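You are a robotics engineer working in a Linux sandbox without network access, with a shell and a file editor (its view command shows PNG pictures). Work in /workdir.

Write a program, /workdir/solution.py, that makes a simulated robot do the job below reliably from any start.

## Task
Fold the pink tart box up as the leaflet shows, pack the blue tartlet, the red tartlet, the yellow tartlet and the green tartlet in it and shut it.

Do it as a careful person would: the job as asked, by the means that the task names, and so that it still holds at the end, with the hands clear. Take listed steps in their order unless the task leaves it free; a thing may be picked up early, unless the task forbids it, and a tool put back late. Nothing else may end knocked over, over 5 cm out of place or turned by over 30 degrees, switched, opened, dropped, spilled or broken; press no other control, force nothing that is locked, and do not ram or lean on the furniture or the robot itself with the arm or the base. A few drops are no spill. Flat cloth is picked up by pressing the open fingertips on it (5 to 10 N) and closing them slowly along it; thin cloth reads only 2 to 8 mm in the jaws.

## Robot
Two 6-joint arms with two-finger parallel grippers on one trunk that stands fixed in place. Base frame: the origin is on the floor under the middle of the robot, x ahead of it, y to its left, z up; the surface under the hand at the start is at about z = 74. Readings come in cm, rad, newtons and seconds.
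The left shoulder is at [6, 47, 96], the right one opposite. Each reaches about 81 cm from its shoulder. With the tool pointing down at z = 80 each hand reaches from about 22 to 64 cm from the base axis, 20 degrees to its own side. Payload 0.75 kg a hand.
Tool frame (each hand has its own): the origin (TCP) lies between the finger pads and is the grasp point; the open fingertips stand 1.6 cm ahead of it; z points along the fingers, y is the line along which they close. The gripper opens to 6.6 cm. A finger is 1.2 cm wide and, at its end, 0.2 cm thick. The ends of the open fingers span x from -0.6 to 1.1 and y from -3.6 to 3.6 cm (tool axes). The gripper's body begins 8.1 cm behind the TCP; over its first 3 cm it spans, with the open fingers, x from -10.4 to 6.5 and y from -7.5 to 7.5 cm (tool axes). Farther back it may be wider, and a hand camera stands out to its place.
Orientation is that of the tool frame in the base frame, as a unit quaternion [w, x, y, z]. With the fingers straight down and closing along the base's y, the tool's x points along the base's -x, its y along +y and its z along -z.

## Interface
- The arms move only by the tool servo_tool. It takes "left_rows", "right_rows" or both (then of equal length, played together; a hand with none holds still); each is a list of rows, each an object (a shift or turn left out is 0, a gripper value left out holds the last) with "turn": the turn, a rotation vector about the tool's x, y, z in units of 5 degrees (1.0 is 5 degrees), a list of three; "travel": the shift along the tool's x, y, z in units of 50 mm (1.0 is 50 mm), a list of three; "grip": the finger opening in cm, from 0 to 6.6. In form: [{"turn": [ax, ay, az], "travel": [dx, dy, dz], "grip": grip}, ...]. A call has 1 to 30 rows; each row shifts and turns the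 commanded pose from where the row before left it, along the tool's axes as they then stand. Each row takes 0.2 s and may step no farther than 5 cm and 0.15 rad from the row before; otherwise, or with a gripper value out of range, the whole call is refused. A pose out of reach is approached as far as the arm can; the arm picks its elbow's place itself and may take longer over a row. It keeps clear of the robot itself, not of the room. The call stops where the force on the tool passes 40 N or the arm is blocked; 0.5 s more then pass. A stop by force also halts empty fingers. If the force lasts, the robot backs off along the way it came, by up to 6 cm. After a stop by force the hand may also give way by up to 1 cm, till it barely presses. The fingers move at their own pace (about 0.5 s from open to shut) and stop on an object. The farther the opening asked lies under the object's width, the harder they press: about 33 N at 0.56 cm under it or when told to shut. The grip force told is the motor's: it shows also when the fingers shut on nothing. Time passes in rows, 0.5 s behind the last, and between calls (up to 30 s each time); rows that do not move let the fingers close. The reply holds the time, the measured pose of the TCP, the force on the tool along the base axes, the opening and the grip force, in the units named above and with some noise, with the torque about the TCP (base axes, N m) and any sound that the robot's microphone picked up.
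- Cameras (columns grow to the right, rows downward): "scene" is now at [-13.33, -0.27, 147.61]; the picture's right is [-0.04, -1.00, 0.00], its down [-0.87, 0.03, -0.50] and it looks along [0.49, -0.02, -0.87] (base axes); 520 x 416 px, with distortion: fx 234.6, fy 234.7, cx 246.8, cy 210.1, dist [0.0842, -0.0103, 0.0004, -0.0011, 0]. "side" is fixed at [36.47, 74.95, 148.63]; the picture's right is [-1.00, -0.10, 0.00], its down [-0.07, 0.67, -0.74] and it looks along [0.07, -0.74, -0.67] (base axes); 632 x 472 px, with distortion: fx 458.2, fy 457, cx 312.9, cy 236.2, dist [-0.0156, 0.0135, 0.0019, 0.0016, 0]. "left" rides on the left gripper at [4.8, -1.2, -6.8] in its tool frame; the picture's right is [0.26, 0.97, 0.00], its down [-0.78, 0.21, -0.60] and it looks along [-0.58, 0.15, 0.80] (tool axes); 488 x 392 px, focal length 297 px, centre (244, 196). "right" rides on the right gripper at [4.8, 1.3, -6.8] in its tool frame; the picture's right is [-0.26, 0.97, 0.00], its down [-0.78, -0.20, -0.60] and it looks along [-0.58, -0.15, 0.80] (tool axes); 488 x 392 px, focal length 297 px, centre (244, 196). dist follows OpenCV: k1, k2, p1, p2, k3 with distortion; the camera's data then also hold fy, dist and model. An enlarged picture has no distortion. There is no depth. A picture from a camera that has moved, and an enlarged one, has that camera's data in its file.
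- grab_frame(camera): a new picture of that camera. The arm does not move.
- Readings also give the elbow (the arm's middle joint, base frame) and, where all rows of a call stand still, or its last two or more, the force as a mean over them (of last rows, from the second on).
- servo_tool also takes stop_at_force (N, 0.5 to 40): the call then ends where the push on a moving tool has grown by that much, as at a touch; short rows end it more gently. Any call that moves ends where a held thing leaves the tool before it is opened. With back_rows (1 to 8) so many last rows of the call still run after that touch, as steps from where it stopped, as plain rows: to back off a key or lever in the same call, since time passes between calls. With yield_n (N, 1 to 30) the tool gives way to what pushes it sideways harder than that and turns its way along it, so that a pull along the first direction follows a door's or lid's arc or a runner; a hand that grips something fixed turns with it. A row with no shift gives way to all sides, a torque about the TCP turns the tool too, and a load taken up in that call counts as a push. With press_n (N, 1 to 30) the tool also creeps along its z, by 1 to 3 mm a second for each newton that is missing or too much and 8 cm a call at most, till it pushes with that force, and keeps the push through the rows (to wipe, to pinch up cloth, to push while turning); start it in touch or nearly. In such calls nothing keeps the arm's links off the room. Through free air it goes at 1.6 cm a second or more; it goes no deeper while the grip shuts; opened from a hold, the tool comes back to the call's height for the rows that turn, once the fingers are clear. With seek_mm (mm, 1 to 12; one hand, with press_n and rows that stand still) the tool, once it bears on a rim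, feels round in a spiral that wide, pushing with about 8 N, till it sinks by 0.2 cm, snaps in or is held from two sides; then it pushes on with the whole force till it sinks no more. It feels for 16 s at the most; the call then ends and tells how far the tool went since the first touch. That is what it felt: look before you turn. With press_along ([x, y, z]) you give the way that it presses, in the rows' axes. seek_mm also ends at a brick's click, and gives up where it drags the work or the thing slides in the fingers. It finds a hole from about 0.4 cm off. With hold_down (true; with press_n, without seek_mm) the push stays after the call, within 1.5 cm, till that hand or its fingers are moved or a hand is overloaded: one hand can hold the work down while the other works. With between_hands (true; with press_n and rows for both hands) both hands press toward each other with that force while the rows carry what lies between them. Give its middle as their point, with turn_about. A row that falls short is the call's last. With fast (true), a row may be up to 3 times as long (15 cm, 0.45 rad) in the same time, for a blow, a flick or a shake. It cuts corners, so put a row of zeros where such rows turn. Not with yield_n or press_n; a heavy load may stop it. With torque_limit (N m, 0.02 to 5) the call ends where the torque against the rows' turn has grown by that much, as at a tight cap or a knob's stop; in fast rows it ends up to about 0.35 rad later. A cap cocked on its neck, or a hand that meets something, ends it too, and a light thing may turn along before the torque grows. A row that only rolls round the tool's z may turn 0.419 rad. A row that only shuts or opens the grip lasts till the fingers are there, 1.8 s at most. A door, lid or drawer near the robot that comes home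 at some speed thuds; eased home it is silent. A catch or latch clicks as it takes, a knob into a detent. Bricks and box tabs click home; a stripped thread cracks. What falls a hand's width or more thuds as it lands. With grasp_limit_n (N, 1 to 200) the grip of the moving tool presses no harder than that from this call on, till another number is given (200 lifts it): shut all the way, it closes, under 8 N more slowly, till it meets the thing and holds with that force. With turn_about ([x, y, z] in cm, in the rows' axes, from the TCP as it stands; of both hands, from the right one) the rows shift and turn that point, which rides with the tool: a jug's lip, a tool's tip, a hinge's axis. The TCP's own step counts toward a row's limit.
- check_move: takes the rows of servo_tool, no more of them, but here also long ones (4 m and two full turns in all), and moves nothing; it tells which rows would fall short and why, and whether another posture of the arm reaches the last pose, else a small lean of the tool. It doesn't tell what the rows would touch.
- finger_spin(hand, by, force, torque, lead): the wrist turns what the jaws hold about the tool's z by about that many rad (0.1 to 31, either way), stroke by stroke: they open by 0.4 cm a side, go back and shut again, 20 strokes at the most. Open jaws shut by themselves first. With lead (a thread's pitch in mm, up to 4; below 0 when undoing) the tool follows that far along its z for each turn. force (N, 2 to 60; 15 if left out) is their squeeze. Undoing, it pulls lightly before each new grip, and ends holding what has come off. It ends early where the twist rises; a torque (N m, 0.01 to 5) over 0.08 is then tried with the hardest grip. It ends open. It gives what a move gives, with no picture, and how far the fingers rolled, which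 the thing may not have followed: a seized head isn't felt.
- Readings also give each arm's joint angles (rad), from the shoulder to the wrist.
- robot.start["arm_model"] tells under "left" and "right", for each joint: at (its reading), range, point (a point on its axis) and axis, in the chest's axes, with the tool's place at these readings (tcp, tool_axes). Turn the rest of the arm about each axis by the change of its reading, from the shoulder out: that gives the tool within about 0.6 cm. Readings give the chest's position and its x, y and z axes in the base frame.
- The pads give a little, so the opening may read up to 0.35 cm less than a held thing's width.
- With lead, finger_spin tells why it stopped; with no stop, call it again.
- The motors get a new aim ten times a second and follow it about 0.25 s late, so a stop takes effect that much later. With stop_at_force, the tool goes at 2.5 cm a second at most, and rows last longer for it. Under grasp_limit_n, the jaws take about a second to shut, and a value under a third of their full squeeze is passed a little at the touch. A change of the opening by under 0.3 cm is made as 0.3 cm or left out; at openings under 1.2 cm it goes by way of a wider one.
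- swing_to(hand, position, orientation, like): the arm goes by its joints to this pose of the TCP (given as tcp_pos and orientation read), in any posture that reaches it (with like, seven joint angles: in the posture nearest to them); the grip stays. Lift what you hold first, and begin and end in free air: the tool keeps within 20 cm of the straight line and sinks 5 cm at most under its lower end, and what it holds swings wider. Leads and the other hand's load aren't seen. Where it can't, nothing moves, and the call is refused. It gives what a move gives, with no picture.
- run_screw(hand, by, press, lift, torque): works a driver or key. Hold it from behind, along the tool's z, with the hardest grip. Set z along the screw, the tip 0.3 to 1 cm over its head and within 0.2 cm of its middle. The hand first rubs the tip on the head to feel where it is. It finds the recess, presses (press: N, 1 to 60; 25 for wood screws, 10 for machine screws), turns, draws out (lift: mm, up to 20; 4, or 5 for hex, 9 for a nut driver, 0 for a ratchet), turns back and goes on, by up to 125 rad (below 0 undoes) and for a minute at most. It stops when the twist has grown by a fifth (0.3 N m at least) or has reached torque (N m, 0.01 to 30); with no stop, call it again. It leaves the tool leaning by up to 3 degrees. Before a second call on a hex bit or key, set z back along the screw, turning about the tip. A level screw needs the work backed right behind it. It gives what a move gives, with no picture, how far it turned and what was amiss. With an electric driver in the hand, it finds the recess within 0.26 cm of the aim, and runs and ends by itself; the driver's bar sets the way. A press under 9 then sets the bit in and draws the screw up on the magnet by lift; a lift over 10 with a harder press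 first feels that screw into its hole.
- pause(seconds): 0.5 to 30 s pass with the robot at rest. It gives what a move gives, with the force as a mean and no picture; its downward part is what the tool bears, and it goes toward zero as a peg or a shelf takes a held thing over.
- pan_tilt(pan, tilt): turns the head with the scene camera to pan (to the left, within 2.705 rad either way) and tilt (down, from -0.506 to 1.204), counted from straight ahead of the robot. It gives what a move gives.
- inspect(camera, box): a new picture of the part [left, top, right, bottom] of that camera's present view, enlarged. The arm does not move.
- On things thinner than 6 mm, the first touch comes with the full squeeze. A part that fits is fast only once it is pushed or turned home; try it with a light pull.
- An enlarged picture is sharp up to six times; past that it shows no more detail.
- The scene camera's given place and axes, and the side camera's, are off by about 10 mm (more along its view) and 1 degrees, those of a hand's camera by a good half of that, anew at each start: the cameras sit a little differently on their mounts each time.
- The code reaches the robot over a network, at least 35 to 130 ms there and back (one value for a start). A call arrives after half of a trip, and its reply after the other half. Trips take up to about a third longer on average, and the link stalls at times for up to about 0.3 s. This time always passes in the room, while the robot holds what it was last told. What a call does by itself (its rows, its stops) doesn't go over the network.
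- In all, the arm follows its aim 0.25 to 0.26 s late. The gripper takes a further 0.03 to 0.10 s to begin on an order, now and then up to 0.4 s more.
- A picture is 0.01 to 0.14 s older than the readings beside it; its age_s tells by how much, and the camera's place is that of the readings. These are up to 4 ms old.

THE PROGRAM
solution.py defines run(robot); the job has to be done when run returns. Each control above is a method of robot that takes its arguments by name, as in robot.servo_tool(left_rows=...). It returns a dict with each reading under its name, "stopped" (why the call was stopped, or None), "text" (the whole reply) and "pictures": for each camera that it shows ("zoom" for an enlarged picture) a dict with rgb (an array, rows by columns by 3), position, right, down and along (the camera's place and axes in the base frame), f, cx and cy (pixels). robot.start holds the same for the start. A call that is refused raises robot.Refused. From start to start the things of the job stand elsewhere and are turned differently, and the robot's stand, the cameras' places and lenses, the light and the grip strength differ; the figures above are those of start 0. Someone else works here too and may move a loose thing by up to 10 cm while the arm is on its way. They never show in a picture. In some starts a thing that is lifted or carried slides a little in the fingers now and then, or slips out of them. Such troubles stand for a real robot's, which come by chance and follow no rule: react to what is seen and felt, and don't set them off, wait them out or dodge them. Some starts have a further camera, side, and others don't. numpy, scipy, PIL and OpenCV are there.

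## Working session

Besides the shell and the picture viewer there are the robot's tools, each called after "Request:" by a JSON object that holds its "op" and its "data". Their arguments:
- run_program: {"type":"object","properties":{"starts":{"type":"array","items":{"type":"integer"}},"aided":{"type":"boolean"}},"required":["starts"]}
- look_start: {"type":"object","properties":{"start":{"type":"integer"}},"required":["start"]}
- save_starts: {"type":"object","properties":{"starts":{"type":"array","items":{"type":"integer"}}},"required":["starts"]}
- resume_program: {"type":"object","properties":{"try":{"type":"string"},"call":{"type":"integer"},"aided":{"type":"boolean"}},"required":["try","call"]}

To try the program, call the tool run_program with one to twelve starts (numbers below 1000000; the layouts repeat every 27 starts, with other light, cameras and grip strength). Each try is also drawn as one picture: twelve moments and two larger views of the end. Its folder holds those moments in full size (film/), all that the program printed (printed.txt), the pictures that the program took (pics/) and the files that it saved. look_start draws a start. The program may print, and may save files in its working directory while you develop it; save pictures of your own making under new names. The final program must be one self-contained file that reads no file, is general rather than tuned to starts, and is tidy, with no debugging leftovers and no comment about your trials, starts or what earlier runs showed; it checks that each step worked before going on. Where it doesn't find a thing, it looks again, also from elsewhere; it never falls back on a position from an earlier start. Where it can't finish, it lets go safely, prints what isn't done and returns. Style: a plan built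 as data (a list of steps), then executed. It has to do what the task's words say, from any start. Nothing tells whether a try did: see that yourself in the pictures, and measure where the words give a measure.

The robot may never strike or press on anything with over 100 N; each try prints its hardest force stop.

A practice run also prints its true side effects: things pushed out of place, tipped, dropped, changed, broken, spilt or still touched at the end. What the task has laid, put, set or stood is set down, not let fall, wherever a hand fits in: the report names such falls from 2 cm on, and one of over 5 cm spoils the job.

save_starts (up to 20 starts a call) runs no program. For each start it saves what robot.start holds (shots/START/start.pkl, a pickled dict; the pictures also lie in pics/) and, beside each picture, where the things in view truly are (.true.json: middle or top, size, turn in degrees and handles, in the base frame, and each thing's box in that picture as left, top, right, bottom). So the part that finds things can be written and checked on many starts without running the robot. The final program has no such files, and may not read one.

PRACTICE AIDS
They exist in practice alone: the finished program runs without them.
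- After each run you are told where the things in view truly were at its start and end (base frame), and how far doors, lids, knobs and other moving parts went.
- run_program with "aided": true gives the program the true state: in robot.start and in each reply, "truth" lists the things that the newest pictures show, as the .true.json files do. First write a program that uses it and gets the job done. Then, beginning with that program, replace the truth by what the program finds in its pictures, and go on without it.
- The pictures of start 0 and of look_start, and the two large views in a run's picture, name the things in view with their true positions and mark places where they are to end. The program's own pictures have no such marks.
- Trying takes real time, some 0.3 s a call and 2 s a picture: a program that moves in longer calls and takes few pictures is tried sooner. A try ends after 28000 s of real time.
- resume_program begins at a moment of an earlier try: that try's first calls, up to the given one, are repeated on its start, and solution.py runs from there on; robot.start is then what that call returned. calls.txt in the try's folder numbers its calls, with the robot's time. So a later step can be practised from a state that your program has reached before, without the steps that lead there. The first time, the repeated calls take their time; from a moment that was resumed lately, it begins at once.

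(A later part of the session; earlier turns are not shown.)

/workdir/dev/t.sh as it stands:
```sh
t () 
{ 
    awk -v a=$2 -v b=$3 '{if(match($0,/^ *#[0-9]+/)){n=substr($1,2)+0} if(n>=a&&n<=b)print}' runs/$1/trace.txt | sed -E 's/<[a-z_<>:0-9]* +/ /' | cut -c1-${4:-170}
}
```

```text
truly, parts that move: pink tart box lid turns from 90 (shut) to 0 (open) degrees: 0 at the start, -0.4 to 94.5 on the way, 94.5 at the end; pink tart box right lid wing turns from 90 (shut) to 0 (open) degrees: 0 at the start, 0 to 166.2 on the way, 97.9 at the end; pink tart box lid flap turns from 90 (shut) to 0 (open) degrees: 0 at the start, -37 to 121.1 on the way, 85.3 at the end; pink tart box left lid wing turns from 90 (shut) to 0 (open) degrees: 0 at the start, 0 to 167 on the way, 88.4 at the end; pink tart box back wall turns from 90 (shut) to 0 (open) degrees: -0 at the start, -0.5 to 90.5 on the way, 88 at the end; pink tart box right back ear turns from 90 (shut) to 0 (open) degrees: 0 at the start, -70.2 to 154.8 on the way, 89.5 at the end; pink tart box left back ear turns from 90 (shut) to 0 (open) degrees: 0 at the start, -55.9 to 153.7 on the way, 89.9 at the end; pink tart box left front ear turns from 90 (shut) to 0 (open) degrees: -0 at the start, -56 to 166.6 on the way, 89.6 at the end

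start 339: the program ran to its end; ended at 1396 s after 656 calls; force stops 0; side effects: none; picture: runs/065_start339/film.png
truly, at the start (base frame, cm): pink tart box middle [40.9, 0.9, 74.1], turned -10.0 degrees; blue tartlet middle [69.7, 37.1, 75.4], turned 45.0 degrees; pink tart box inside top [40.9, 1.0, 74.3], turned -10.0 degrees; red tartlet middle [35.9, 36.3, 75.4], turned -31.0 degrees; yellow tartlet middle [41.1, -30.5, 75.4], turned 0.0 degrees; green tartlet middle [64.8, -31.1, 75.4], turned 0.0 degrees; pink tart box left lid wing middle [35.1, 24.2, 74.1], turned to 0.0 degrees (shut 90.0, open 0.0); pink tart box left back ear middle [32.0, 13.4, 74.1], turned to 0.0 degrees (shut 90.0, open 0.0); pink tart box lid middle [44.8, 22.0, 74.1], turned to 0.0 degrees (shut 90.0, open 0.0); pink tart box back wall middle [42.9, 11.7, 74.1], turned to -0.0 degrees (shut 90.0, open 0.0); pink tart box left front ear middle [28.1, -7.7, 74.1], turned to -0.0 degrees (shut 90.0, open 0.0); pink tart box lid flap middle [46.6, 31.9, 74.1], turned to 0.0 degrees (shut 90.0, open 0.0); pink tart box wall top middle [38.3, -13.1, 74.1], turned to -0.0 degrees (shut 90.0, open 0.0); pink tart box front wall middle [38.9, -10.0, 74.1], turned to -0.0 degrees (shut 90.0, open 0.0); pink tart box inner wall middle [37.7, -16.2, 74.1], turned to -0.0 degrees (shut 90.0, open 0.0); pink tart box left side middle [30.1, 2.9, 74.1], turned to -0.0 degrees (shut 90.0, open 0.0)
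truly, at the end (base frame, cm): pink tart box middle [39.3, -2.8, 74.1], turned -1.0 degrees; blue tartlet middle [35.7, -4.4, 75.7], turned -47.0 degrees; pink tart box inside top [39.3, -2.6, 74.3], turned -1.0 degrees; red tartlet middle [42.4, -4.5, 75.7], turned -106.0 degrees; yellow tartlet middle [42.6, 1.5, 75.7], turned -10.0 degrees; green tartlet middle [35.7, 1.9, 75.7], turned 115.0 degrees; pink tart box wall top middle [39.2, -10.6, 79.9], turned to 87.0 degrees (shut 90.0, open 0.0); pink tart box left front ear middle [33.9, -10.5, 77.0], turned to 89.6 degrees (shut 90.0, open 0.0); pink tart box front wall middle [39.2, -11.0, 77.0], turned to 89.5 degrees (shut 90.0, open 0.0); pink tart box inner wall middle [39.2, -10.2, 77.1], turned to 92.3 degrees (shut 90.0, open 0.0); pink tart box lid flap middle [39.2, -9.8, 77.1], turned to 86.5 degrees (shut 90.0, open 0.0); pink tart box right front ear middle [44.4, -10.7, 77.0], turned to 89.6 degrees (shut 90.0, open 0.0); pink tart box left back ear middle [34.2, 5.1, 77.0], turned to 90.1 degrees (shut 90.0, open 0.0); pink tart box back wall middle [39.5, 5.5, 77.0], turned to 87.9 degrees (shut 90.0, open 0.0); pink tart box lid middle [39.3, -2.1, 79.7], turned to 93.4 degrees (shut 90.0, open 0.0); pink tart box left side middle [31.2, -2.6, 77.0], turned to 89.9 degrees (shut 90.0, open 0.0)
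truly, parts that move: pink tart box left lid wing turns from 90 (shut) to 0 (open) degrees: 0 at the start, -2.3 to 163.1 on the way, 88.2 at the end; pink tart box left back ear turns from 90 (shut) to 0 (open) degrees: 0 at the start, -59.3 to 154.8 on the way, 90.1 at the end; pink tart box lid turns from 90 (shut) to 0 (open) degrees: 0 at the start, -0.4 to 93.4 on the way, 93.4 at the end; pink tart box back wall turns from 90 (shut) to 0 (open) degrees: -0 at the start, -0.9 to 90.5 on the way, 87.9 at the end; pink tart box left front ear turns from 90 (shut) to 0 (open) degrees: -0 at the start, -59.4 to 157.5 on the way, 89.6 at the end; pink tart box lid flap turns from 90 (shut) to 0 (open) degrees: 0 at the start, -32.7 to 124.9 on the way, 86.5 at the end; pink tart box wall top turns from 90 (shut) to 0 (open) degrees: -0 at the start, -2.5 to 88.8 on the way, 87 at the end; pink tart box front wall turns from 90 (shut) to 0 (open) degrees: -0 at the start, -0.2 to 90.6 on the way, 89.5 at the end

start 341: the program ran to its end; ended at 1382 s after 677 calls; force stops 1, the hardest at 40 N; side effects: none; picture: runs/065_start341/film.png
truly, at the start (base frame, cm): pink tart box middle [45.2, -18.6, 74.1], turned 12.0 degrees; blue tartlet middle [37.2, 25.2, 75.4], turned 74.0 degrees; pink tart box inside top [45.2, -18.4, 74.3], turned 12.0 degrees; red tartlet middle [52.8, 34.1, 75.4], turned 140.0 degrees; yellow tartlet middle [34.5, -39.9, 75.4], turned -109.0 degrees; green tartlet middle [56.3, -48.9, 75.4], turned 8.0 degrees; pink tart box left lid wing middle [30.8, 0.6, 74.1], turned to 0.0 degrees (shut 90.0, open 0.0); pink tart box lid middle [40.6, 2.4, 74.1], turned to 0.0 degrees (shut 90.0, open 0.0);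 pink tart box left front ear middle [36.8, -31.5, 74.1], turned to -0.0 degrees (shut 90.0, open 0.0); pink tart box lid flap middle [38.4, 12.2, 74.1], turned to 0.0 degrees (shut 90.0, open 0.0); pink tart box left back ear middle [32.2, -10.5, 74.1], turned to 0.0 degrees (shut 90.0, open 0.0); pink tart box wall top middle [48.3, -32.5, 74.1], turned to -0.0 degrees (shut 90.0, open 0.0); pink tart box inner wall middle [49.0, -35.5, 74.1], turned to -0.0 degrees (shut 90.0, open 0.0); pink tart box front wall middle [47.6, -29.4, 74.1], turned to -0.0 degrees (shut 90.0, open 0.0); pink tart box back wall middle [42.9, -7.8, 74.1], turned to -0.0 degrees (shut 90.0, open 0.0); pink tart box left side middle [34.5, -21.0, 74.1], turned to -0.0 degrees (shut 90.0, open 0.0)
truly, at the end (base frame, cm): pink tart box middle [39.4, -4.9, 74.1], turned 2.0 degrees; blue tartlet middle [42.8, -6.7, 75.7], turned 5.0 degrees; pink tart box inside top [39.4, -4.7, 74.3], turned 2.0 degrees; red tartlet middle [36.8, -7.1, 75.7], turned 134.0 degrees; yellow tartlet middle [43.1, 0.2, 75.7], turned -116.0 degrees; green tartlet middle [36.3, -0.5, 75.7], turned 147.0 degrees; pink tart box wall top middle [39.7, -12.7, 79.8], turned to 92.8 degrees (shut 90.0, open 0.0); pink tart box left front ear middle [34.5, -12.9, 77.0], turned to 89.6 degrees (shut 90.0, open 0.0); pink tart box front wall middle [39.7, -13.1, 77.0], turned to 89.5 degrees (shut 90.0, open 0.0); pink tart box inner wall middle [39.7, -12.3, 77.0], turned to 86.5 degrees (shut 90.0, open 0.0); pink tart box lid flap middle [39.7, -11.9, 76.8], turned to 85.5 degrees (shut 90.0, open 0.0); pink tart box right front ear middle [44.9, -12.6, 77.0], turned to 89.6 degrees (shut 90.0, open 0.0); pink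 tart box left side middle [31.3, -5.1, 77.0], turned to 90.2 degrees (shut 90.0, open 0.0); pink tart box left lid wing middle [31.7, -4.7, 77.3], turned to 88.5 degrees (shut 90.0, open 0.0); pink tart box lid middle [39.4, -4.2, 79.5], turned to 94.3 degrees (shut 90.0, open 0.0); pink tart box left back ear middle [34.0, 2.8, 77.0], turned to 89.9 degrees (shut 90.0, open 0.0)
truly, parts that move: pink tart box left lid wing turns from 90 (shut) to 0 (open) degrees: 0 at the start, 0 to 165.8 on the way, 88.5 at the end; pink tart box lid turns from 90 (shut) to 0 (open) degrees: 0 at the start, -0.2 to 94.3 on the way, 94.3 at the end; pink tart box left front ear turns from 90 (shut) to 0 (open) degrees: -0 at the start, -57.9 to 155.4 on the way, 89.6 at the end; pink tart box lid flap turns from 90 (shut) to 0 (open) degrees: 0 at the start, -35.4 to 133.7 on the way, 85.5 at the end; pink tart box left back ear turns from 90 (shut) to 0 (open) degrees: 0 at the start, -57.8 to 155 on the way, 89.9 at the end; pink tart box wall top turns from 90 (shut) to 0 (open) degrees: -0 at the start, -0 to 94.3 on the way, 92.8 at the end; pink tart box inner wall turns from 90 (shut) to 0 (open) degrees: -0 at the start, -0.2 to 137.3 on the way, 86.5 at the end; pink tart box front wall turns from 90 (shut) to 0 (open) degrees: -0 at the start, -0.1 to 90.6 on the way, 89.5 at the end

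start 344: the program ran to its end; ended at 1328 s after 646 calls; force stops 0; side effects: none; picture: runs/065_start344/film.png
truly, at the start (base frame, cm): pink tart box middle [27.7, 0.2, 74.1], turned -12.0 degrees; blue tartlet middle [43.9, 37.4, 75.4], turned -78.0 degrees; pink tart box inside top [27.7, 0.4, 74.3], turned -12.0 degrees; red tartlet middle [37.8, 45.2, 75.4], turned 79.0 degrees; yellow tartlet middle [34.5, -32.4, 75.4], turned 144.0 degrees; green tartlet middle [51.7, -22.7, 75.4], turned -15.0 degrees; pink tart box back wall middle [30.0, 11.0, 74.1], turned to -0.0 degrees (shut 90.0, open 0.0); pink tart box lid middle [32.1, 21.3, 74.1], turned to 0.0 degrees (shut 90.0, open 0.0); pink tart box right front ear middle [36.3, -12.6, 74.1], turned to -0.0 degrees (shut 90.0, open 0.0); pink tart box right lid wing middle [41.9, 19.6, 74.1], turned to 0.0 degrees (shut 90.0, open 0.0); pink tart box front wall middle [25.4, -10.6, 74.1], turned to -0.0 degrees (shut 90.0, open 0.0); pink tart box right back ear middle [40.7, 8.5, 74.1], turned to 0.0 degrees (shut 90.0, open 0.0); pink tart box wall top middle [24.8, -13.7, 74.1], turned to -0.0 degrees (shut 90.0, open 0.0); pink tart box left lid wing middle [22.5, 23.7, 74.1], turned to 0.0 degrees (shut 90.0, open 0.0); pink tart box left back ear middle [19.2, 13.0, 74.1], turned to 0.0 degrees (shut 90.0, open 0.0); pink tart box inner wall middle [24.1, -16.8, 74.1], turned to -0.0 degrees (shut 90.0, open 0.0)
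truly, at the end (base frame, cm): pink tart box middle [38.6, -3.7, 74.1], turned -2.0 degrees; blue tartlet middle [35.4, -5.2, 75.7], turned -95.0 degrees; pink tart box inside top [38.6, -3.6, 74.3], turned -2.0 degrees; red tartlet middle [41.6, -5.8, 75.7], turned -15.0 degrees; yellow tartlet middle [41.6, 0.3, 75.7], turned 132.0 degrees; green tartlet middle [34.8, 0.6, 75.7], turned 65.0 degrees; pink tart box wall top middle [38.3, -11.6, 79.8], turned to 92.5 degrees (shut 90.0, open 0.0); pink tart box front wall middle [38.3, -11.9, 77.0], turned to 89.5 degrees (shut 90.0, open 0.0); pink tart box inner wall middle [38.3, -11.2, 77.0], turned to 86.8 degrees (shut 90.0, open 0.0); pink tart box lid flap middle [38.3, -10.8, 77.0], turned to 86.0 degrees (shut 90.0, open 0.0); pink tart box right front ear middle [43.5, -11.7, 77.0], turned to 89.6 degrees (shut 90.0, open 0.0); pink tart box left back ear middle [33.6, 4.2, 77.0], turned to 90.1 degrees (shut 90.0, open 0.0); pink tart box lid middle [38.6, -3.0, 79.6], turned to 93.8 degrees (shut 90.0, open 0.0); pink tart box back wall middle [38.8, 4.5, 77.0], turned to 87.9 degrees (shut 90.0, open 0.0); pink tart box left side middle [30.4, -3.5, 77.0], turned to 89.7 degrees (shut 90.0, open 0.0); pink tart box left lid wing middle [30.9, -3.1, 77.4], turned to 89.6 degrees (shut 90.0, open 0.0)
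truly, parts that move: pink tart box back wall turns from 90 (shut) to 0 (open) degrees: -0 at the start, -0.6 to 90.5 on the way, 87.9 at the end; pink tart box lid turns from 90 (shut) to 0 (open) degrees: 0 at the start, -0.3 to 94.5 on the way, 93.8 at the end; pink tart box right front ear turns from 90 (shut) to 0 (open) degrees: -0 at the start, -69.4 to 156.8 on the way, 89.6 at the end; pink tart box right lid wing turns from 90 (shut) to 0 (open) degrees: 0 at the start, 0 to 162.8 on the way, 96.5 at the end; pink tart box front wall turns from 90 (shut) to 0 (open) degrees: -0 at the start, -0.2 to 90.5 on the way, 89.5 at the end; pink tart box right back ear turns from 90 (shut) to 0 (open) degrees: 0 at the start, -71.6 to 153.6 on the way, 89.7 at the end; pink tart box wall top turns from 90 (shut) to 0 (open) degrees: -0 at the start, -0.9 to 94.1 on the way, 92.5 at the end; pink tart box left lid wing turns from 90 (shut) to 0 (open) degrees: 0 at the start, 0 to 157.4 on the way, 89.6 at the end

start 346: the program ran to its end; ended at 1313 s after 649 calls; force stops 1, the hardest at 41 N; side effects: none; picture: runs/065_start346/film.png
truly, at the start (base frame, cm): pink tart box middle [42.6, -5.4, 74.1], turned 4.0 degrees; blue tartlet middle [41.3, 34.7, 75.4], turned -26.0 degrees; pink tart box inside top [42.6, -5.3, 74.3], turned 4.0 degrees; red tartlet middle [51.4, 34.5, 75.4], turned -76.0 degrees; yellow tartlet middle [42.4, -34.0, 75.4], turned -140.0 degrees; green tartlet middle [63.2, -25.0, 75.4], turned 173.0 degrees; pink tart box lid middle [41.3, 16.1, 74.1], turned to 0.0 degrees (shut 90.0, open 0.0); pink tart box left lid wing middle [31.4, 15.8, 74.1], turned to 0.0 degrees (shut 90.0, open 0.0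); pink tart box lid flap middle [40.7, 26.1, 74.1], turned to 0.0 degrees (shut 90.0, open 0.0); pink tart box right lid wing middle [51.2, 17.0, 74.1], turned to 0.0 degrees (shut 90.0, open 0.0); pink tart box back wall middle [42.0, 5.6, 74.1], turned to -0.0 degrees (shut 90.0, open 0.0); pink tart box left back ear middle [31.0, 4.6, 74.1], turned to 0.0 degrees (shut 90.0, open 0.0); pink tart box left front ear middle [32.3, -16.8, 74.1], turned to -0.0 degrees (shut 90.0, open 0.0); pink tart box right back ear middle [52.9, 6.0, 74.1], turned to 0.0 degrees (shut 90.0, open 0.0); pink tart box left side middle [31.6, -6.1, 74.1], turned to -0.0 degrees (shut 90.0, open 0.0); pink tart box front wall middle [43.3, -16.4, 74.1], turned to -0.0 degrees (shut 90.0, open 0.0)
truly, at the end (base frame, cm): pink tart box middle [39.2, -3.9, 74.1], turned -1.0 degrees; blue tartlet middle [36.3, -5.4, 75.7], turned -36.0 degrees; pink tart box inside top [39.2, -3.8, 74.3], turned -1.0 degrees; red tartlet middle [42.1, -5.6, 75.7], turned -125.0 degrees; yellow tartlet middle [42.3, 0.6, 75.7], turned -105.0 degrees; green tartlet middle [35.7, 0.9, 75.7], turned -78.0 degrees; pink tart box wall top middle [39.1, -11.8, 79.9], turned to 90.4 degrees (shut 90.0, open 0.0); pink tart box left front ear middle [33.8, -11.7, 77.0], turned to 89.6 degrees (shut 90.0, open 0.0); pink tart box front wall middle [39.1, -12.1, 77.0], turned to 89.5 degrees (shut 90.0, open 0.0); pink tart box inner wall middle [39.1, -11.4, 77.0], turned to 88.9 degrees (shut 90.0, open 0.0); pink tart box lid flap middle [39.1, -11.0, 76.8], turned to 85.6 degrees (shut 90.0, open 0.0); pink tart box right front ear middle [44.3, -11.9, 77.0], turned to 89.6 degrees (shut 90.0, open 0.0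); pink tart box lid middle [39.2, -3.2, 79.5], turned to 94.2 degrees (shut 90.0, open 0.0); pink tart box left side middle [31.0, -3.8, 77.0], turned to 89.6 degrees (shut 90.0, open 0.0); pink tart box left back ear middle [34.1, 4.0, 77.0], turned to 89.5 degrees (shut 90.0, open 0.0); pink tart box left lid wing middle [31.5, -3.3, 77.3], turned to 89.3 degrees (shut 90.0, open 0.0)
truly, parts that move: pink tart box lid turns from 90 (shut) to 0 (open) degrees: 0 at the start, -0.4 to 94.2 on the way, 94.2 at the end; pink tart box left lid wing turns from 90 (shut) to 0 (open) degrees: 0 at the start, -0.1 to 165.2 on the way, 89.3 at the end; pink tart box lid flap turns from 90 (shut) to 0 (open) degrees: 0 at the start, -31.7 to 126.8 on the way, 85.6 at the end; pink tart box right lid wing turns from 90 (shut) to 0 (open) degrees: 0 at the start, 0 to 168.1 on the way, 99.2 at the end; pink tart box back wall turns from 90 (shut) to 0 (open) degrees: -0 at the start, -1.1 to 90.5 on the way, 88.2 at the end; pink tart box left back ear turns from 90 (shut) to 0 (open) degrees: 0 at the start, -60.9 to 153.7 on the way, 89.5 at the end; pink tart box left front ear turns from 90 (shut) to 0 (open) degrees: -0 at the start, -60.9 to 156.6 on the way, 89.6 at the end; pink tart box right back ear turns from 90 (shut) to 0 (open) degrees: 0 at the start, -69.5 to 155.6 on the way, 89.8 at the end

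start 348: the program ran to its end; ended at 1384 s after 700 calls; force stops 1, the hardest at 40 N; side effects: none; picture: runs/065_start348/film.png
truly, at the start (base frame, cm): pink tart box middle [41.1, -7.4, 74.1], turned -7.0 degrees; blue tartlet middle [54.7, 37.9, 75.4], turned -136.0 degrees; pink tart box inside top [41.1, -7.2, 74.3], turned -7.0 degrees; red tartlet middle [31.7, 29.9, 75.4], turned -167.0 degrees; yellow tartlet middle [38.2, -37.0, 75.4], turned 125.0 degrees; green tartlet middle [56.9, -28.3, 75.4], turned -146.0 degrees; pink tart box wall top middle [39.2, -21.5, 74.1], turned to -0.0 degrees (shut 90.0, open 0.0); pink tart box inner wall middle [38.8, -24.6, 74.1], turned to -0.0 degrees (shut 90.0, open 0.0); pink tart box left back ear middle [31.6, 4.7, 74.1], turned to 0.0 degrees (shut 90.0, open 0.0); pink tart box front wall middle [39.7, -18.4, 74.1], turned to -0.0 degrees (shut 90.0, open 0.0); pink tart box left lid wing middle [34.1, 15.5, 74.1], turned to 0.0 degrees (shut 90.0, open 0.0); pink tart box left front ear middle [28.8, -16.7, 74.1], turned to -0.0 degrees (shut 90.0, open 0.0); pink tart box back wall middle [42.5, 3.5, 74.1], turned to -0.0 degrees (shut 90.0, open 0.0); pink tart box lid middle [43.9, 13.9, 74.1], turned to 0.0 degrees (shut 90.0, open 0.0); pink tart box right front ear middle [50.6, -19.5, 74.1], turned to -0.0 degrees (shut 90.0, open 0.0); pink tart box left side middle [30.2, -6.0, 74.1], turned to -0.0 degrees (shut 90.0, open 0.0)
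truly, at the end (base frame, cm): pink tart box middle [40.2, -2.6, 74.1], turned 5.0 degrees; blue tartlet middle [43.5, -3.9, 75.7], turned -180.0 degrees; pink tart box inside top [40.2, -2.5, 74.3], turned 5.0 degrees; red tartlet middle [37.3, -4.7, 75.7], turned 168.0 degrees; yellow tartlet middle [43.1, 2.1, 75.7], turned 131.0 degrees; green tartlet middle [36.7, 1.5, 75.7], turned -29.0 degrees; pink tart box lid flap middle [37.6, 27.3, 78.9], turned to 54.5 degrees (shut 90.0, open 0.0); pink tart box left lid wing middle [28.5, 18.1, 76.0], turned to 9.4 degrees (shut 90.0, open 0.0); pink tart box lid middle [38.4, 18.7, 75.6], turned to 6.7 degrees (shut 90.0, open 0.0); pink tart box right lid wing middle [45.8, 19.4, 77.8], turned to 96.3 degrees (shut 90.0, open 0.0); pink tart box wall top middle [40.9, -10.5, 79.8], turned to 93.4 degrees (shut 90.0, open 0.0); pink tart box left front ear middle [35.7, -10.9, 77.0], turned to 89.6 degrees (shut 90.0, open 0.0); pink tart box front wall middle [40.9, -10.8, 77.0], turned to 89.5 degrees (shut 90.0, open 0.0); pink tart box inner wall middle [40.9, -10.1, 77.0], turned to 85.9 degrees (shut 90.0, open 0.0); pink tart box right front ear middle [46.1, -10.0, 77.0], turned to 89.6 degrees (shut 90.0, open 0.0); pink tart box back wall middle [39.3, 8.4, 74.3], turned to 2.3 degrees (shut 90.0, open 0.0)
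truly, parts that move: pink tart box wall top turns from 90 (shut) to 0 (open) degrees: -0 at the start, -0 to 94.2 on the way, 93.4 at the end; pink tart box inner wall turns from 90 (shut) to 0 (open) degrees: -0 at the start, -0 to 135.7 on the way, 85.9 at the end; pink tart box left back ear turns from 90 (shut) to 0 (open) degrees: 0 at the start, -58.2 to 154.4 on the way, 90.1 at the end; pink tart box front wall turns from 90 (shut) to 0 (open) degrees: -0 at the start, -0.2 to 90.5 on the way, 89.5 at the end; pink tart box left lid wing turns from 90 (shut) to 0 (open) degrees: 0 at the start, 0 to 40.4 on the way, 9.4 at the end; pink tart box left front ear turns from 90 (shut) to 0 (open) degrees: -0 at the start, -58.3 to 155.3 on the way, 89.6 at the end; pink tart box back wall turns from 90 (shut) to 0 (open) degrees: -0 at the start, -0.5 to 90.5 on the way, 2.3 at the end; pink tart box lid turns from 90 (shut) to 0 (open) degrees: 0 at the start, -0.3 to 30.8 on the way, 6.7 at the end

start 350: the program ran to its end; ended at 1427 s after 689 calls; force stops 1, the hardest at 40 N; side effects: none; picture: runs/065_start350/film.png
truly, at the start (base frame, cm): pink tart box middle [39.4, 11.4, 74.1], turned 36.0 degrees; blue tartlet middle [31.2, 47.2, 75.4], turned 12.0 degrees; pink tart box inside top [39.3, 11.6, 74.3], turned 36.0 degrees; red tartlet middle [58.6, 40.0, 75.4], turned -155.0 degrees; yellow tartlet middle [52.4, -21.8, 75.4], turned 158.0 degrees; green tartlet middle [43.4, -23.7, 75.4], turned -108.0 degrees; pink tart box left front ear middle [36.8, -3.7, 74.1], turned to -0.0 degrees (shut 90.0, open 0.0); pink tart box left side middle [30.5, 5.0, 74.1], turned to -0.0 degrees (shut 90.0, open 0.0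); pink tart box front wall middle [45.8, 2.5, 74.1], turned to -0.0 degrees (shut 90.0, open 0.0); pink tart box wall top middle [47.7, -0.1, 74.1], turned to -0.0 degrees (shut 90.0, open 0.0); pink tart box inner wall middle [49.6, -2.6, 74.1], turned to -0.0 degrees (shut 90.0, open 0.0); pink tart box right lid wing middle [34.6, 35.0, 74.1], turned to 0.0 degrees (shut 90.0, open 0.0); pink tart box right back ear middle [42.0, 26.6, 74.1], turned to 0.0 degrees (shut 90.0, open 0.0); pink tart box lid middle [26.7, 28.9, 74.1], turned to -0.0 degrees (shut 90.0, open 0.0); pink tart box left back ear middle [24.2, 13.7, 74.1], turned to 0.0 degrees (shut 90.0, open 0.0); pink tart box back wall middle [32.9, 20.4, 74.1], turned to -0.0 degrees (shut 90.0, open 0.0)
truly, at the end (base frame, cm): pink tart box middle [39.6, -5.5, 74.1], turned 2.0 degrees; blue tartlet middle [42.9, -7.5, 75.7], turned -102.0 degrees; pink tart box inside top [39.6, -5.3, 74.3], turned 2.0 degrees; red tartlet middle [36.0, -7.3, 75.7], turned -167.0 degrees; yellow tartlet middle [42.8, -1.3, 75.7], turned -177.0 degrees; green tartlet middle [36.3, -1.3, 75.7], turned -10.0 degrees; pink tart box wall top middle [39.8, -13.3, 79.8], turned to 92.8 degrees (shut 90.0, open 0.0); pink tart box left front ear middle [34.6, -13.5, 77.0], turned to 89.6 degrees (shut 90.0, open 0.0); pink tart box front wall middle [39.8, -13.6, 77.0], turned to 89.5 degrees (shut 90.0, open 0.0); pink tart box inner wall middle [39.8, -12.9, 77.0], turned to 86.5 degrees (shut 90.0, open 0.0); pink tart box lid flap middle [39.8, -12.5, 77.3], turned to 87.2 degrees (shut 90.0, open 0.0); pink tart box right front ear middle [45.0, -13.1, 77.0], turned to 89.6 degrees (shut 90.0, open 0.0); pink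 tart box left side middle [31.4, -5.7, 77.0], turned to 89.7 degrees (shut 90.0, open 0.0); pink tart box left lid wing middle [31.8, -5.3, 77.6], turned to 89.4 degrees (shut 90.0, open 0.0); pink tart box lid middle [39.5, -4.8, 79.8], turned to 92.7 degrees (shut 90.0, open 0.0); pink tart box back wall middle [39.3, 2.8, 77.0], turned to 87.9 degrees (shut 90.0, open 0.0)
truly, parts that move: pink tart box left front ear turns from 90 (shut) to 0 (open) degrees: -0 at the start, -74.4 to 158 on the way, 89.6 at the end; pink tart box left side turns from 90 (shut) to 0 (open) degrees: -0 at the start, -0 to 159.8 on the way, 89.7 at the end; pink tart box front wall turns from 90 (shut) to 0 (open) degrees: -0 at the start, -0.2 to 90.5 on the way, 89.5 at the end; pink tart box wall top turns from 90 (shut) to 0 (open) degrees: -0 at the start, -0.1 to 94.1 on the way, 92.8 at the end; pink tart box inner wall turns from 90 (shut) to 0 (open) degrees: -0 at the start, -0 to 133 on the way, 86.5 at the end; pink tart box right lid wing turns from 90 (shut) to 0 (open) degrees: 0 at the start, 0 to 165.2 on the way, 97.4 at the end; pink tart box right back ear turns from 90 (shut) to 0 (open) degrees: 0 at the start, -69.9 to 156.9 on the way, 89.8 at the end; pink tart box lid turns from 90 (shut) to 0 (open) degrees: -0 at the start, -0.2 to 92.7 on the way, 92.7 at the end
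```

```bash
cd /workdir; rm -rf keep/fin065; cp -r fin keep/fin065; grep -E "FAILED|again|x[234] |REFUSED|no room|stopped|posture|Traceback|Error" runs/065_*/log.txt | sed 's/runs.065_start//; s/.log.txt//' | cut -c1-230
```

```text
324:   #343 servo_tool ['stopped in row 3 (right hand): the force on the tool passed its limit at 40 N (the readings are from after the stop); the commanded pose is now the measured one']
324:   FAILED a move was cut short: stopped in row 3 (right hand): the force on the tool passed its limit at 40 N (the readings are from after the stop); the commanded pose is now the measured one @ raise_back:1385<action:2085<car
324:   again frw=91 wt=82 iw=93 fs=92 ns=90 ffe=93 fbe=92 nfe=95 nbe=92
324:13 #320 t787 k wall and the lid x2 bw=-1(1) lid=6(2) 39.8,-1.8,358 
325:   #325 servo_tool ['stopped in row 4 (right hand): the force on the tool passed its limit at 40 N (the readings are from after the stop); the commanded pose is now the measured one']
325:   FAILED a move was cut short: stopped in row 4 (right hand): the force on the tool passed its limit at 40 N (the readings are from after the stop); the commanded pose is now the measured one @ raise_back:1385<action:2085<car
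325:   again frw=91 wt=84 iw=95 flap=26 fs=91 ns=90 ffe=93 fbe=90 nfe=92 nbe=90
325:   #366 servo_tool ['stopped in row 4 (right hand): the force on the tool passed its limit at 40 N (the readings are from after the stop); the commanded pose is now the measured one']
325:   FAILED a move was cut short: stopped in row 4 (right hand): the force on the tool passed its limit at 40 N (the readings are from after the stop); the commanded pose is now the measured one @ raise_back:1385<action:2085<car
325:   again frw=91 wt=83 iw=96 flap=34 fs=91 ns=90 ffe=93 fbe=90 nfe=92 nbe=91
325:13 #284 t920 k wall and the lid x3 bw=0(1) lid=8(3) 39.5,-1.5,360 
327:   #308 servo_tool ['stopped in row 7 (right hand): the force on the tool passed its limit at 40 N (the readings are from after the stop); the commanded pose is now the measured one']
327:   FAILED a move was cut short: stopped in row 7 (right hand): the force on the tool passed its limit at 40 N (the readings are from after the stop); the commanded pose is now the measured one @ raise_back:1380<action:2085<car
327:   again frw=90 wt=84 iw=95 fs=92 ns=90 ffe=95 fbe=92 nfe=96 nbe=91
327:13 #284 t741 k wall and the lid x2 bw=-0(1) lid=8(4) 39.5,-1.6,1 
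331:   #352 servo_tool ['stopped in row 4 (left hand): the force on the tool passed its limit at 40 N (the readings are from after the stop); the commanded pose is now the measured one']
331:   FAILED a move was cut short: stopped in row 4 (left hand): the force on the tool passed its limit at 40 N (the readings are from after the stop); the commanded pose is now the measured one @ raise_back:1385<action:2085<carr
331:   again frw=90 wt=82 iw=93 fs=92 ns=91 ffe=94 fbe=92 nfe=91 nbe=92
331:13 #328 t820 k wall and the lid x2 bw=-0(1) lid=6(-0) 39.4,2.5,180 
335:   #320 servo_tool ['stopped in row 4 (left hand): the force on the tool passed its limit at 40 N (the readings are from after the stop); the commanded pose is now the measured one']
335:   FAILED a move was cut short: stopped in row 4 (left hand): the force on the tool passed its limit at 40 N (the readings are from after the stop); the commanded pose is now the measured one @ raise_back:1385<action:2085<carr
335:   again frw=90 wt=85 iw=95 fs=90 ns=90 ffe=94 fbe=92 nfe=90 nbe=92
335:13 #295 t796 k wall and the lid x2 bw=-0(1) lid=9(3) 39.3,1.6,181 
337:   #45 servo_tool ['stopped in row 2 (right hand): the held thing left the tool; the commanded pose is now the measured one']
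337:   FAILED the yellow tartlet has slipped from the fingers @ carry_tartlet:1722<set_aside:1798<
337:   again 
337:   posture yellow 0.99 [ 47.25 -27.85  74.9 ] 0 0 1s {'name': 'yellow tartlet', 'centre': [46.9, -28.6, 75.4], 'size': [5.4, 5.4, 2.9], 'yaw': 154.0, 'tilt': 0, 'foot_top_z': [74.0, 76.9]}
337:2 #30 t113 ets out of the way x2 46.6,7.0,17 
337:   #225 servo_tool ['stopped in row 15 (right hand): the held thing left the tool; the commanded pose is now the measured one']
337:   #368 servo_tool ['stopped in row 4 (right hand): the force on the tool passed its limit at 40 N (the readings are from after the stop); the commanded pose is now the measured one']
337:   FAILED a move was cut short: stopped in row 4 (right hand): the force on the tool passed its limit at 40 N (the readings are from after the stop); the commanded pose is now the measured one @ raise_back:1385<action:2085<car
337:   again frw=90 wt=83 iw=94 fs=93 ns=91 ffe=94 fbe=92 nfe=90 nbe=92
337:13 #342 t852 k wall and the lid x2 bw=-0(1) lid=7(2) 39.6,-1.7,2 
339:   #273 servo_tool ['stopped in row 10 (right hand): the held thing left the tool; the commanded pose is now the measured one']
339:   FAILED the near wing's edge could not be lifted @ pry:1157<crease:1196<action:2085<c
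339:   again frw=90 wt=80 iw=93 bw=-2 lid=2 flap=29 fs=92 ns=90 ffe=94 fbe=91 nfe=98 nbe=92 fw=102 nw=9
339:15 #374 t1030 ease the near wing x2 nw=98(96) 39.1,-2.6,357 
341:   again fs=92 ns=8 ffe=-28 fbe=-27 nfe=1 nbe=1
341:6 #139 t395 d up the near side x2 ns=92(92) 40.1,-4.2,2 
341:   #389 servo_tool ['stopped in row 3 (right hand): the force on the tool passed its limit at 40 N (the readings are from after the stop); the commanded pose is now the measured one']
341:   FAILED a move was cut short: stopped in row 3 (right hand): the force on the tool passed its limit at 40 N (the readings are from after the stop); the commanded pose is now the measured one @ raise_back:1385<action:2085<car
341:   again frw=90 wt=83 iw=93 fs=92 ns=91 ffe=94 fbe=92 nfe=90 nbe=92
341:13 #365 t892 k wall and the lid x2 bw=0(1) lid=8(5) 39.2,-2.2,-1 
346:   #397 servo_tool ['stopped in row 1 (left hand): the force on the tool passed its limit at 41 N (the readings are from after the stop); the commanded pose is now the measured one']
346:   FAILED a move was cut short: stopped in row 1 (left hand): the force on the tool passed its limit at 41 N (the readings are from after the stop); the commanded pose is now the measured one @ pry:1146<crease:1196<action:2085
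346:   again frw=90 wt=82 iw=97 bw=-2 lid=2 flap=29 fs=91 ns=90 ffe=96 fbe=94 nfe=95 nbe=91 fw=100 nw=-2
346:15 #363 t967 ease the near wing x2 nw=100(98) 39.6,-2.5,-3 
348:   #334 servo_tool ['stopped in row 4 (right hand): the force on the tool passed its limit at 40 N (the readings are from after the stop); the commanded pose is now the measured one']
348:   FAILED a move was cut short: stopped in row 4 (right hand): the force on the tool passed its limit at 40 N (the readings are from after the stop); the commanded pose is now the measured one @ raise_back:1385<action:2085<car
348:   again frw=90 wt=83 iw=93 fs=92 ns=90 ffe=94 fbe=93 nfe=95 nbe=91
348:13 #308 t796 k wall and the lid x2 bw=-1(1) lid=9(3) 39.1,-1.2,360 
348:   FAILED the lid slipped from the fingers @ shut_lid:1507<action:2085<carry_ou
348:   again frw=90 wt=80 iw=96 bw=-0 lid=9 flap=56 fs=92 ns=90 ffe=94 fbe=93 nfe=95 nbe=91 fw=97 nw=96
348:   FAILED the lid slipped from the fingers @ shut_lid:1507<action:2085<carry_ou
348:   again frw=90 wt=80 iw=96 bw=-0 lid=9 flap=55 fs=92 ns=90 ffe=94 fbe=93 nfe=95 nbe=91 fw=96 nw=96
348:   FAILED the lid slipped from the fingers @ shut_lid:1507<action:2085<carry_ou
348:   again frw=90 wt=79 iw=97 bw=0 lid=9 flap=56 fs=92 ns=90 ffe=94 fbe=93 nfe=95 nbe=91 fw=96 nw=95
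348:   FAILED the lid slipped from the fingers @ shut_lid:1507<action:2085<carry_ou
348:21 #590 t1380 shut the lid x4 lid=9(7) flap=56(54) fw=96(96) nw=95(9) 40.3,-2.7,365 the lid slipped from the fingers
350:   #377 servo_tool ['stopped in row 8 (right hand): the force on the tool passed its limit at 40 N (the readings are from after the stop); the commanded pose is now the measured one']
350:   FAILED a move was cut short: stopped in row 8 (right hand): the force on the tool passed its limit at 40 N (the readings are from after the stop); the commanded pose is now the measured one @ raise_back:1380<action:2085<car
350:   again frw=90 wt=83 iw=94 fs=91 ns=91 ffe=90 fbe=93 nfe=95 nbe=93
350:13 #353 t862 k wall and the lid x2 bw=1(1) lid=8(3) 39.5,-2.1,-1 
```

```bash
cd /workdir; cut -c1-200 runs/065_start348/log.txt | tail -32; grep -hE "^1[3456] " runs/065_*/log.txt | sort -n -s -k1,1 | cut -c1-120
```

```text
5 #101 t216 ld up the far side  fs=95(94) 39.2,-4.7,358 
6 #138 t276 d up the near side  ns=92(92) 39.7,-4.4,359 
7 #168 t313  the far front ear  ffe=94(93) 39.7,-4.5,359 
8 #185 t348 the near front ear  nfe=94(92) 39.7,-4.4,359 
9 #201 t410 n the far back ear  fbe=93(93) 39.2,-3.5,359 
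10 #227 t446  the near back ear  nbe=90(91) 39.3,-3.6,359 
11 #243 t527  up the front wall  frw=47(47) 39.1,-3.6,360 
   #296 servo_tool ['heard: click, click']
12 #275 t601  and lock its tabs  frw=90(90) wt=86(85) iw=94(95) bw=0(0) 39.2,-4.2,359 
   #334 servo_tool ['stopped in row 4 (right hand): the force on the tool passed its limit at 40 N (the readings are from after the stop); the commanded pose is now the measured one']
   FAILED a move was cut short: stopped in row 4 (right hand): the force on the tool passed its limit at 40 N (the readings are from after the stop); the commanded pose is now the measured one @ raise
   again frw=90 wt=83 iw=93 fs=92 ns=90 ffe=94 fbe=93 nfe=95 nbe=91
13 #308 t796 k wall and the lid x2 bw=-1(1) lid=9(3) 39.1,-1.2,360 
14 #386 t876 rease the far wing  fw=94(97) 40.0,-1.3,364 
15 #424 t931 ease the near wing  nw=96(9) 39.9,-1.4,364 
16 #452 t961 crease the flap  flap=56(55) 39.9,-1.4,363 
   plan blue [54.5  37.25] 1.14 left 20 0 0 [42.87 -4.64] 1s
17 #472 t1011 k the blue tartlet  39.6,-2.9,365 
   plan red [34.75 40.5 ] 1.01 left 10 40 40 [36.47 -5.17] 1s
18 #505 t1052 ck the red tartlet  39.6,-2.9,365 
   plan yellow [ 37.5 -36.5] 1.16 right 10 30 0 [42.29  1.85] 0s
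19 #535 t1090 the yellow tartlet  39.6,-2.9,365 
   plan green [ 56.25 -28.25] 1.15 right 10 0 80 [35.91  1.09] 1s
20 #564 t1126  the green tartlet  39.5,-2.9,365 
   FAILED the lid slipped from the fingers @ shut_lid:1507<action:2085<carry_ou
   again frw=90 wt=80 iw=96 bw=-0 lid=9 flap=56 fs=92 ns=90 ffe=94 fbe=93 nfe=95 nbe=91 fw=97 nw=96
   FAILED the lid slipped from the fingers @ shut_lid:1507<action:2085<carry_ou
   again frw=90 wt=80 iw=96 bw=-0 lid=9 flap=55 fs=92 ns=90 ffe=94 fbe=93 nfe=95 nbe=91 fw=96 nw=96
   FAILED the lid slipped from the fingers @ shut_lid:1507<action:2085<carry_ou
   again frw=90 wt=79 iw=97 bw=0 lid=9 flap=56 fs=92 ns=90 ffe=94 fbe=93 nfe=95 nbe=91 fw=96 nw=95
   FAILED the lid slipped from the fingers @ shut_lid:1507<action:2085<carry_ou
21 #590 t1380 shut the lid x4 lid=9(7) flap=56(54) fw=96(96) nw=95(9) 40.3,-2.7,365 the lid slipped from the fingers
13 #320 t787 k wall and the lid x2 bw=-1(1) lid=6(2) 39.8,-1.8,358 
13 #284 t920 k wall and the lid x3 bw=0(1) lid=8(3) 39.5,-1.5,360 
13 #284 t741 k wall and the lid x2 bw=-0(1) lid=8(4) 39.5,-1.6,1 
13 #328 t820 k wall and the lid x2 bw=-0(1) lid=6(-0) 39.4,2.5,180 
13 #295 t796 k wall and the lid x2 bw=-0(1) lid=9(3) 39.3,1.6,181 
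13 #342 t852 k wall and the lid x2 bw=-0(1) lid=7(2) 39.6,-1.7,2 
13 #303 t721 k wall and the lid  bw=0(1) lid=7(3) 39.4,-1.6,359 
13 #365 t892 k wall and the lid x2 bw=0(1) lid=8(5) 39.2,-2.2,-1 
13 #358 t811 k wall and the lid  bw=0(1) lid=7(3) 38.5,-1.7,361 
13 #294 t678 k wall and the lid  bw=-0(1) lid=5(3) 39.8,-1.8,-1 
13 #308 t796 k wall and the lid x2 bw=-1(1) lid=9(3) 39.1,-1.2,360 
13 #353 t862 k wall and the lid x2 bw=1(1) lid=8(3) 39.5,-2.1,-1 
14 #382 t865 rease the far wing  fw=100(100) 40.1,-1.9,359 
14 #418 t1031 rease the far wing  fw=97(99) 40.4,-1.4,364 
14 #347 t848 rease the far wing  fw=96(98) 40.0,-1.7,2 
14 #391 t905 rease the far wing  fw=100(100) 39.9,2.4,179 
14 #360 t878 rease the far wing  fw=101(101) 39.6,2.0,179 
14 #407 t965 rease the far wing  fw=99(99) 40.1,-1.8,5 
14 #336 t803 rease the far wing  fw=101(102) 39.9,-1.9,360 
14 #427 t973 rease the far wing  fw=96(98) 39.9,-2.5,2 
14 #392 t891 rease the far wing  fw=96(97) 38.6,-1.9,362 
14 #329 t754 rease the far wing  fw=100(100) 39.9,-1.9,0 
14 #386 t876 rease the far wing  fw=94(97) 40.0,-1.3,364 
14 #414 t942 rease the far wing  fw=98(99) 40.2,-2.1,1 
15 #421 t917 ease the near wing  nw=95(94) 39.7,-2.4,356 
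15 #468 t1087 ease the near wing  nw=99(97) 40.2,-1.8,362 
15 #398 t965 ease the near wing  nw=99(98) 39.9,-2.1,-0 
15 #432 t959 ease the near wing  nw=96(94) 39.4,3.0,184 
15 #399 t934 ease the near wing  nw=97(95) 39.1,2.5,182 
15 #460 t1024 ease the near wing  nw=101(99) 39.8,-2.2,2 
15 #374 t1030 ease the near wing x2 nw=98(96) 39.1,-2.6,357 
15 #465 t1028 ease the near wing  nw=99(96) 39.8,-2.6,1 
15 #431 t977 ease the near wing  nw=95(93) 37.7,-2.3,357 
15 #363 t967 ease the near wing x2 nw=100(98) 39.6,-2.5,-3 
15 #424 t931 ease the near wing  nw=96(9) 39.9,-1.4,364 
15 #452 t1068 ease the near wing  nw=101(99) 40.0,-2.5,-1 
16 #444 t993 crease the flap  flap=60(58) 39.7,-1.9,360 
16 #494 t1116 crease the flap  flap=58(57) 40.1,-1.9,361 
16 #448 t996 crease the flap  flap=55(56) 39.8,-2.2,-0 
16 #455 t1048 crease the flap  flap=61(59) 39.5,2.0,180 
16 #424 t968 crease the flap  flap=58(56) 38.8,2.6,184 
16 #487 t1054 crease the flap  flap=59(57) 39.8,-2.2,2 
16 #473 t1065 crease the flap  flap=57(55) 39.6,-2.1,356 
16 #490 t1059 crease the flap  flap=58(58) 39.7,-2.7,1 
16 #467 t1010 crease the flap  flap=61(59) 38.6,-2.3,356 
16 #462 t997 crease the flap  flap=59(57) 39.4,-2.5,-3 
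16 #452 t961 crease the flap  flap=56(55) 39.9,-1.4,363 
16 #506 t1099 crease the flap  flap=60(58) 39.9,-2.5,-2 
```

```bash
cd /workdir; sed -n '1376,1392p' solution.py; . dev/t.sh; t 065_start324 320 352 150; echo; t 065_start327 295 309 150
```

```text
    lift, carry, begin = partial(lift, how), partial(carry, how), keys[0]
    if now["back wall"] + now["lid"] + now["flap"] < 45:
        pry(bench, "flap", hand, how, panel.root)
        bench.run(hand, [lift(15, 1.3, 0, 5.5)], 0.5)
        bench.run(hand, through(lift, (15, 1.3, 0, 5.5), (35, 1.3, 12, 4.5), (55, 2.2, 30, 1.6), n=6), 0.6)
    else:
        begin = now["back wall"], now["lid"], np.clip(90 - now["back wall"] - now["lid"] - now["flap"], 10, 30)
        bench.hover(hand, carry(*begin, OPEN, 8), 0.0, 28.0, settle=False)
        bench.run(hand, [carry(*begin, OPEN)])
    bench.run(hand, [carry(*begin)], rows=5)
    bench.run(hand, through(carry, begin, *[key for key in keys if key[0] > begin[0]], n=10))
    bench.expect({"back wall": 90, "lid": 30, "flap": -32})
    bench.look(("back wall", "lid"))
    risen = bench.box.angle["back wall"]
    bench.run(hand, through(carry, *keys[::-1], n=10))
    bench.rig.wait(16)
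    bench.run(hand, [carry(*keys[0], 3.0), carry(*keys[0], 5.0, 8)], rows=4)
#321 look 39.2,-5.1,361.2 v233/2 err -0.82,-0.44,-0.8  WRONG nfe=95(90) 0.3s
#322 look 39.2,-5.1,361.2 v232/2 err -0.82,-0.45,-0.8  WRONG nfe=94(90) 0.2s
   choose (0, -20, -90) [ 2.   2.5 13.2  6.6 29.5  1.5 23.4 17.6]
#323 travel:966 R -0.1,-0.3,9.8 e-0.1,-0.2,-0.7 g0.00 P0 F8 |  
#324 hover:993 R 0.0,-0.1,1.1 e0.0,-0.0,-0.4 g0.00 P0 F4 |  
#325 settle:731 R 0.1,-0.1,1.3 e0.1,0.0,-0.1 g0.00 P0 F6 |  
#326 look 39.2,-5.1,361.2 v207/4 err -0.81,-0.45,-0.8  WRONG nfe=94(90) 0.3s
#327 plant:998 R 0.0,-0.1,0.6 e0.0,-0.0,0.2 g0.00 P14 F21 |  
#328 look 39.2,-5.1,361.2 v207/4 err -0.79,-0.38,-0.8  WRONG nfe=94(90) 0.3s
#329 slide:1081 R 0.8,2.9,0.7 e0.2,-0.0,0.2 g0.00 P14 F19 | box=40.8,-1.7,2 
#330 look 40.0,-2.1,361.3 v207/3 err -0.80,-0.43,-0.7  WRONG iw=93(97) nfe=94(90) 0.3s
   choose (-10, 0, 0) [ 1.2  0.8  8.9 12.7  2.1  2.2 22.5 24.7]
#331 travel:966 L 0.4,31.4,10.5 e0.0,0.1,0.0 g6.32 P0 F7 |  
#332 hover:993 L 0.3,31.3,1.1 e-0.1,0.0,-0.1 g6.32 P0 F4 |  
#333 pry:1141 L 0.3,31.2,0.3 e-0.1,0.7,0.1 g6.30 P6 F27 |  
#334 pry:1143 L 0.3,31.2,0.3 e-0.0,0.6,0.1 g6.25 P7 F29 |  
#335 pry:1146 L 0.4,31.0,0.5 e0.1,0.5,0.1 g5.85 P7 F24 | flap=4 
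#336 pry:1146 L 0.4,30.9,0.9 e0.1,0.4,0.1 g5.80 P7 F26 | flap=13 
#337 pry:1146 L 0.5,30.5,1.8 e0.1,0.3,0.0 g5.57 P7 F23 | flap=37 
#338 pry:1147 |  
#339 pry:1149 L 0.4,30.5,2.1 e0.1,-0.4,0.3 g6.32 P1 F9 | flap=17 box=40.8,-1.8,2 
#340 pry:1150 L 0.5,31.1,0.5 e0.1,-0.2,0.2 g6.32 P0 F9 |  
#341 raise_back:1379 L 0.7,30.8,0.5 e0.3,0.6,0.1 g5.64 P0 F19 | flap=18 
#342 raise_back:1380 L 0.5,29.8,2.2 e0.2,-0.2,-0.1 g1.59 P0 F3 | flap=34 lid=4 
   #343 servo_tool ['stopped in row 3 (right hand): the force on the tool passed its limit at 40 N (the readings are from after the stop); the command
   FAILED a move was cut short: stopped in row 3 (right hand): the force on the tool passed its limit at 40 N (the readings are from after the stop); 
#343 raise_back:1385 L 0.1,29.7,2.2 e0.0,0.0,0.0 g0.44 P0 F3 | flap=50 lid=3 box=40.6,-1.7,2 
#344 open_by:981 L 0.6,29.5,2.4 e0.4,-0.1,0.2 g1.94 P0 F4 R 0.1,0.1,0.9 e0.1,0.1,0.2 g1.52 P0 F2 | flap=28 box=40.6,-2.3,1 
#345 ease_off:984 L 1.3,29.3,4.2 e0.7,-0.2,1.1 g1.93 P0 F6 R 0.5,0.4,2.4 e0.1,0.1,0.3 g1.52 P0 F7 | flap=26 box=40.8,-2.4,0 t3 
#346 open_by:981 L 1.4,29.2,4.3 e0.8,-0.3,1.2 g6.60 P0 F4 R 0.6,0.5,2.6 e0.3,0.2,0.5 g6.60 P0 F10 | flap=24 box=40.8,-2.5,0 
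#347 rise:951 L 1.0,29.3,13.7 e0.4,-0.2,1.1 g6.60 P0 F4 R 0.5,0.3,12.9 e0.2,0.0,0.3 g6.60 P0 F5 | flap=22 box=40.8,-3.0,0 
#348 travel:966 L -6.6,43.9,23.4 e0.2,-0.2,1.0 g6.60 P0 F6 |  
#349 travel:966 R -8.4,-39.4,23.2 e0.2,0.0,0.8 g6.60 P0 F6 | lid=0 
#350 look 40.0,-3.4,359.3 v204/26 err -0.80,-0.39,-0.7  WRONG flap=0(22) nfe=94(90) iw=93(97) 0.3s
#351 look 40.0,-3.4,359.3 v205/25 err -0.81,-0.37,-0.7  WRONG flap=0(22) nfe=94(90) iw=93(97) 0.3s
   choose (0, -20, -90) [ 2.1  2.3 13.4  6.  28.3  1.5 24.3 17.4]
#352 travel:966 R -0.0,-0.2,10.7 e-0.0,-0.1,0.2 g0.00 P0 F9 |  

#295 look 39.9,-1.8,2.7 v191/1 err 0.07,-0.29,-0.3  WRONG nfe=96(90) ffe=95(90) 0.4s
   choose (-10, 0, 0) [ 1.2  0.9  8.7 13.   2.3  2.2 20.9 28.5]
#296 travel:966 L 0.4,31.1,10.7 e0.0,-0.2,0.2 g6.24 P0 F5 |  
#297 hover:993 L 0.1,31.1,1.2 e-0.2,-0.2,0.0 g6.24 P0 F3 |  
#298 settle:731 L 0.5,31.1,1.2 e0.1,-0.2,0.0 g6.24 P0 F6 |  
#299 pry:1141 L 0.7,30.9,0.4 e0.3,0.4,0.2 g6.37 P6 F18 |  
#300 pry:1143 L 0.7,30.9,0.4 e0.3,0.4,0.2 g6.37 P10 F22 |  
#301 pry:1146 L 0.7,30.8,0.6 e0.3,0.3,0.2 g6.21 P10 F22 | flap=4 
#302 pry:1146 L 0.7,30.8,0.9 e0.3,0.2,0.1 g6.18 P10 F23 | flap=13 
#303 pry:1146 L 0.7,30.3,1.9 e0.3,0.1,0.1 g5.89 P10 F24 | flap=38 
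#304 pry:1147 | flap=39 
#305 pry:1149 L 0.6,30.6,2.1 e0.2,-0.3,0.3 g6.14 P1 F7 | flap=18 
#306 pry:1150 L 0.5,30.9,0.7 e0.2,-0.4,0.4 g6.14 P0 F7 | flap=15 
#307 raise_back:1379 L 0.7,30.9,0.5 e0.3,0.7,0.2 g5.70 P0 F22 | flap=14 box=39.8,-1.6,2 
   #308 servo_tool ['stopped in row 7 (right hand): the force on the tool passed its limit at 40 N (the readings are from after the stop); the command
   FAILED a move was cut short: stopped in row 7 (right hand): the force on the tool passed its limit at 40 N (the readings are from after the stop); 
#308 raise_back:1380 L 0.5,31.0,2.0 e0.0,0.0,0.0 g3.94 P0 F5 | flap=21 box=39.9,-2.1,3 
#309 open_by:981 L 1.0,30.9,2.2 e0.4,-0.0,0.2 g5.41 P0 F4 R -0.0,-0.3,0.5 e0.0,0.0,0.0 g1.47 P0 F6 | flap=20 box=40.0,-3.0,2 
```

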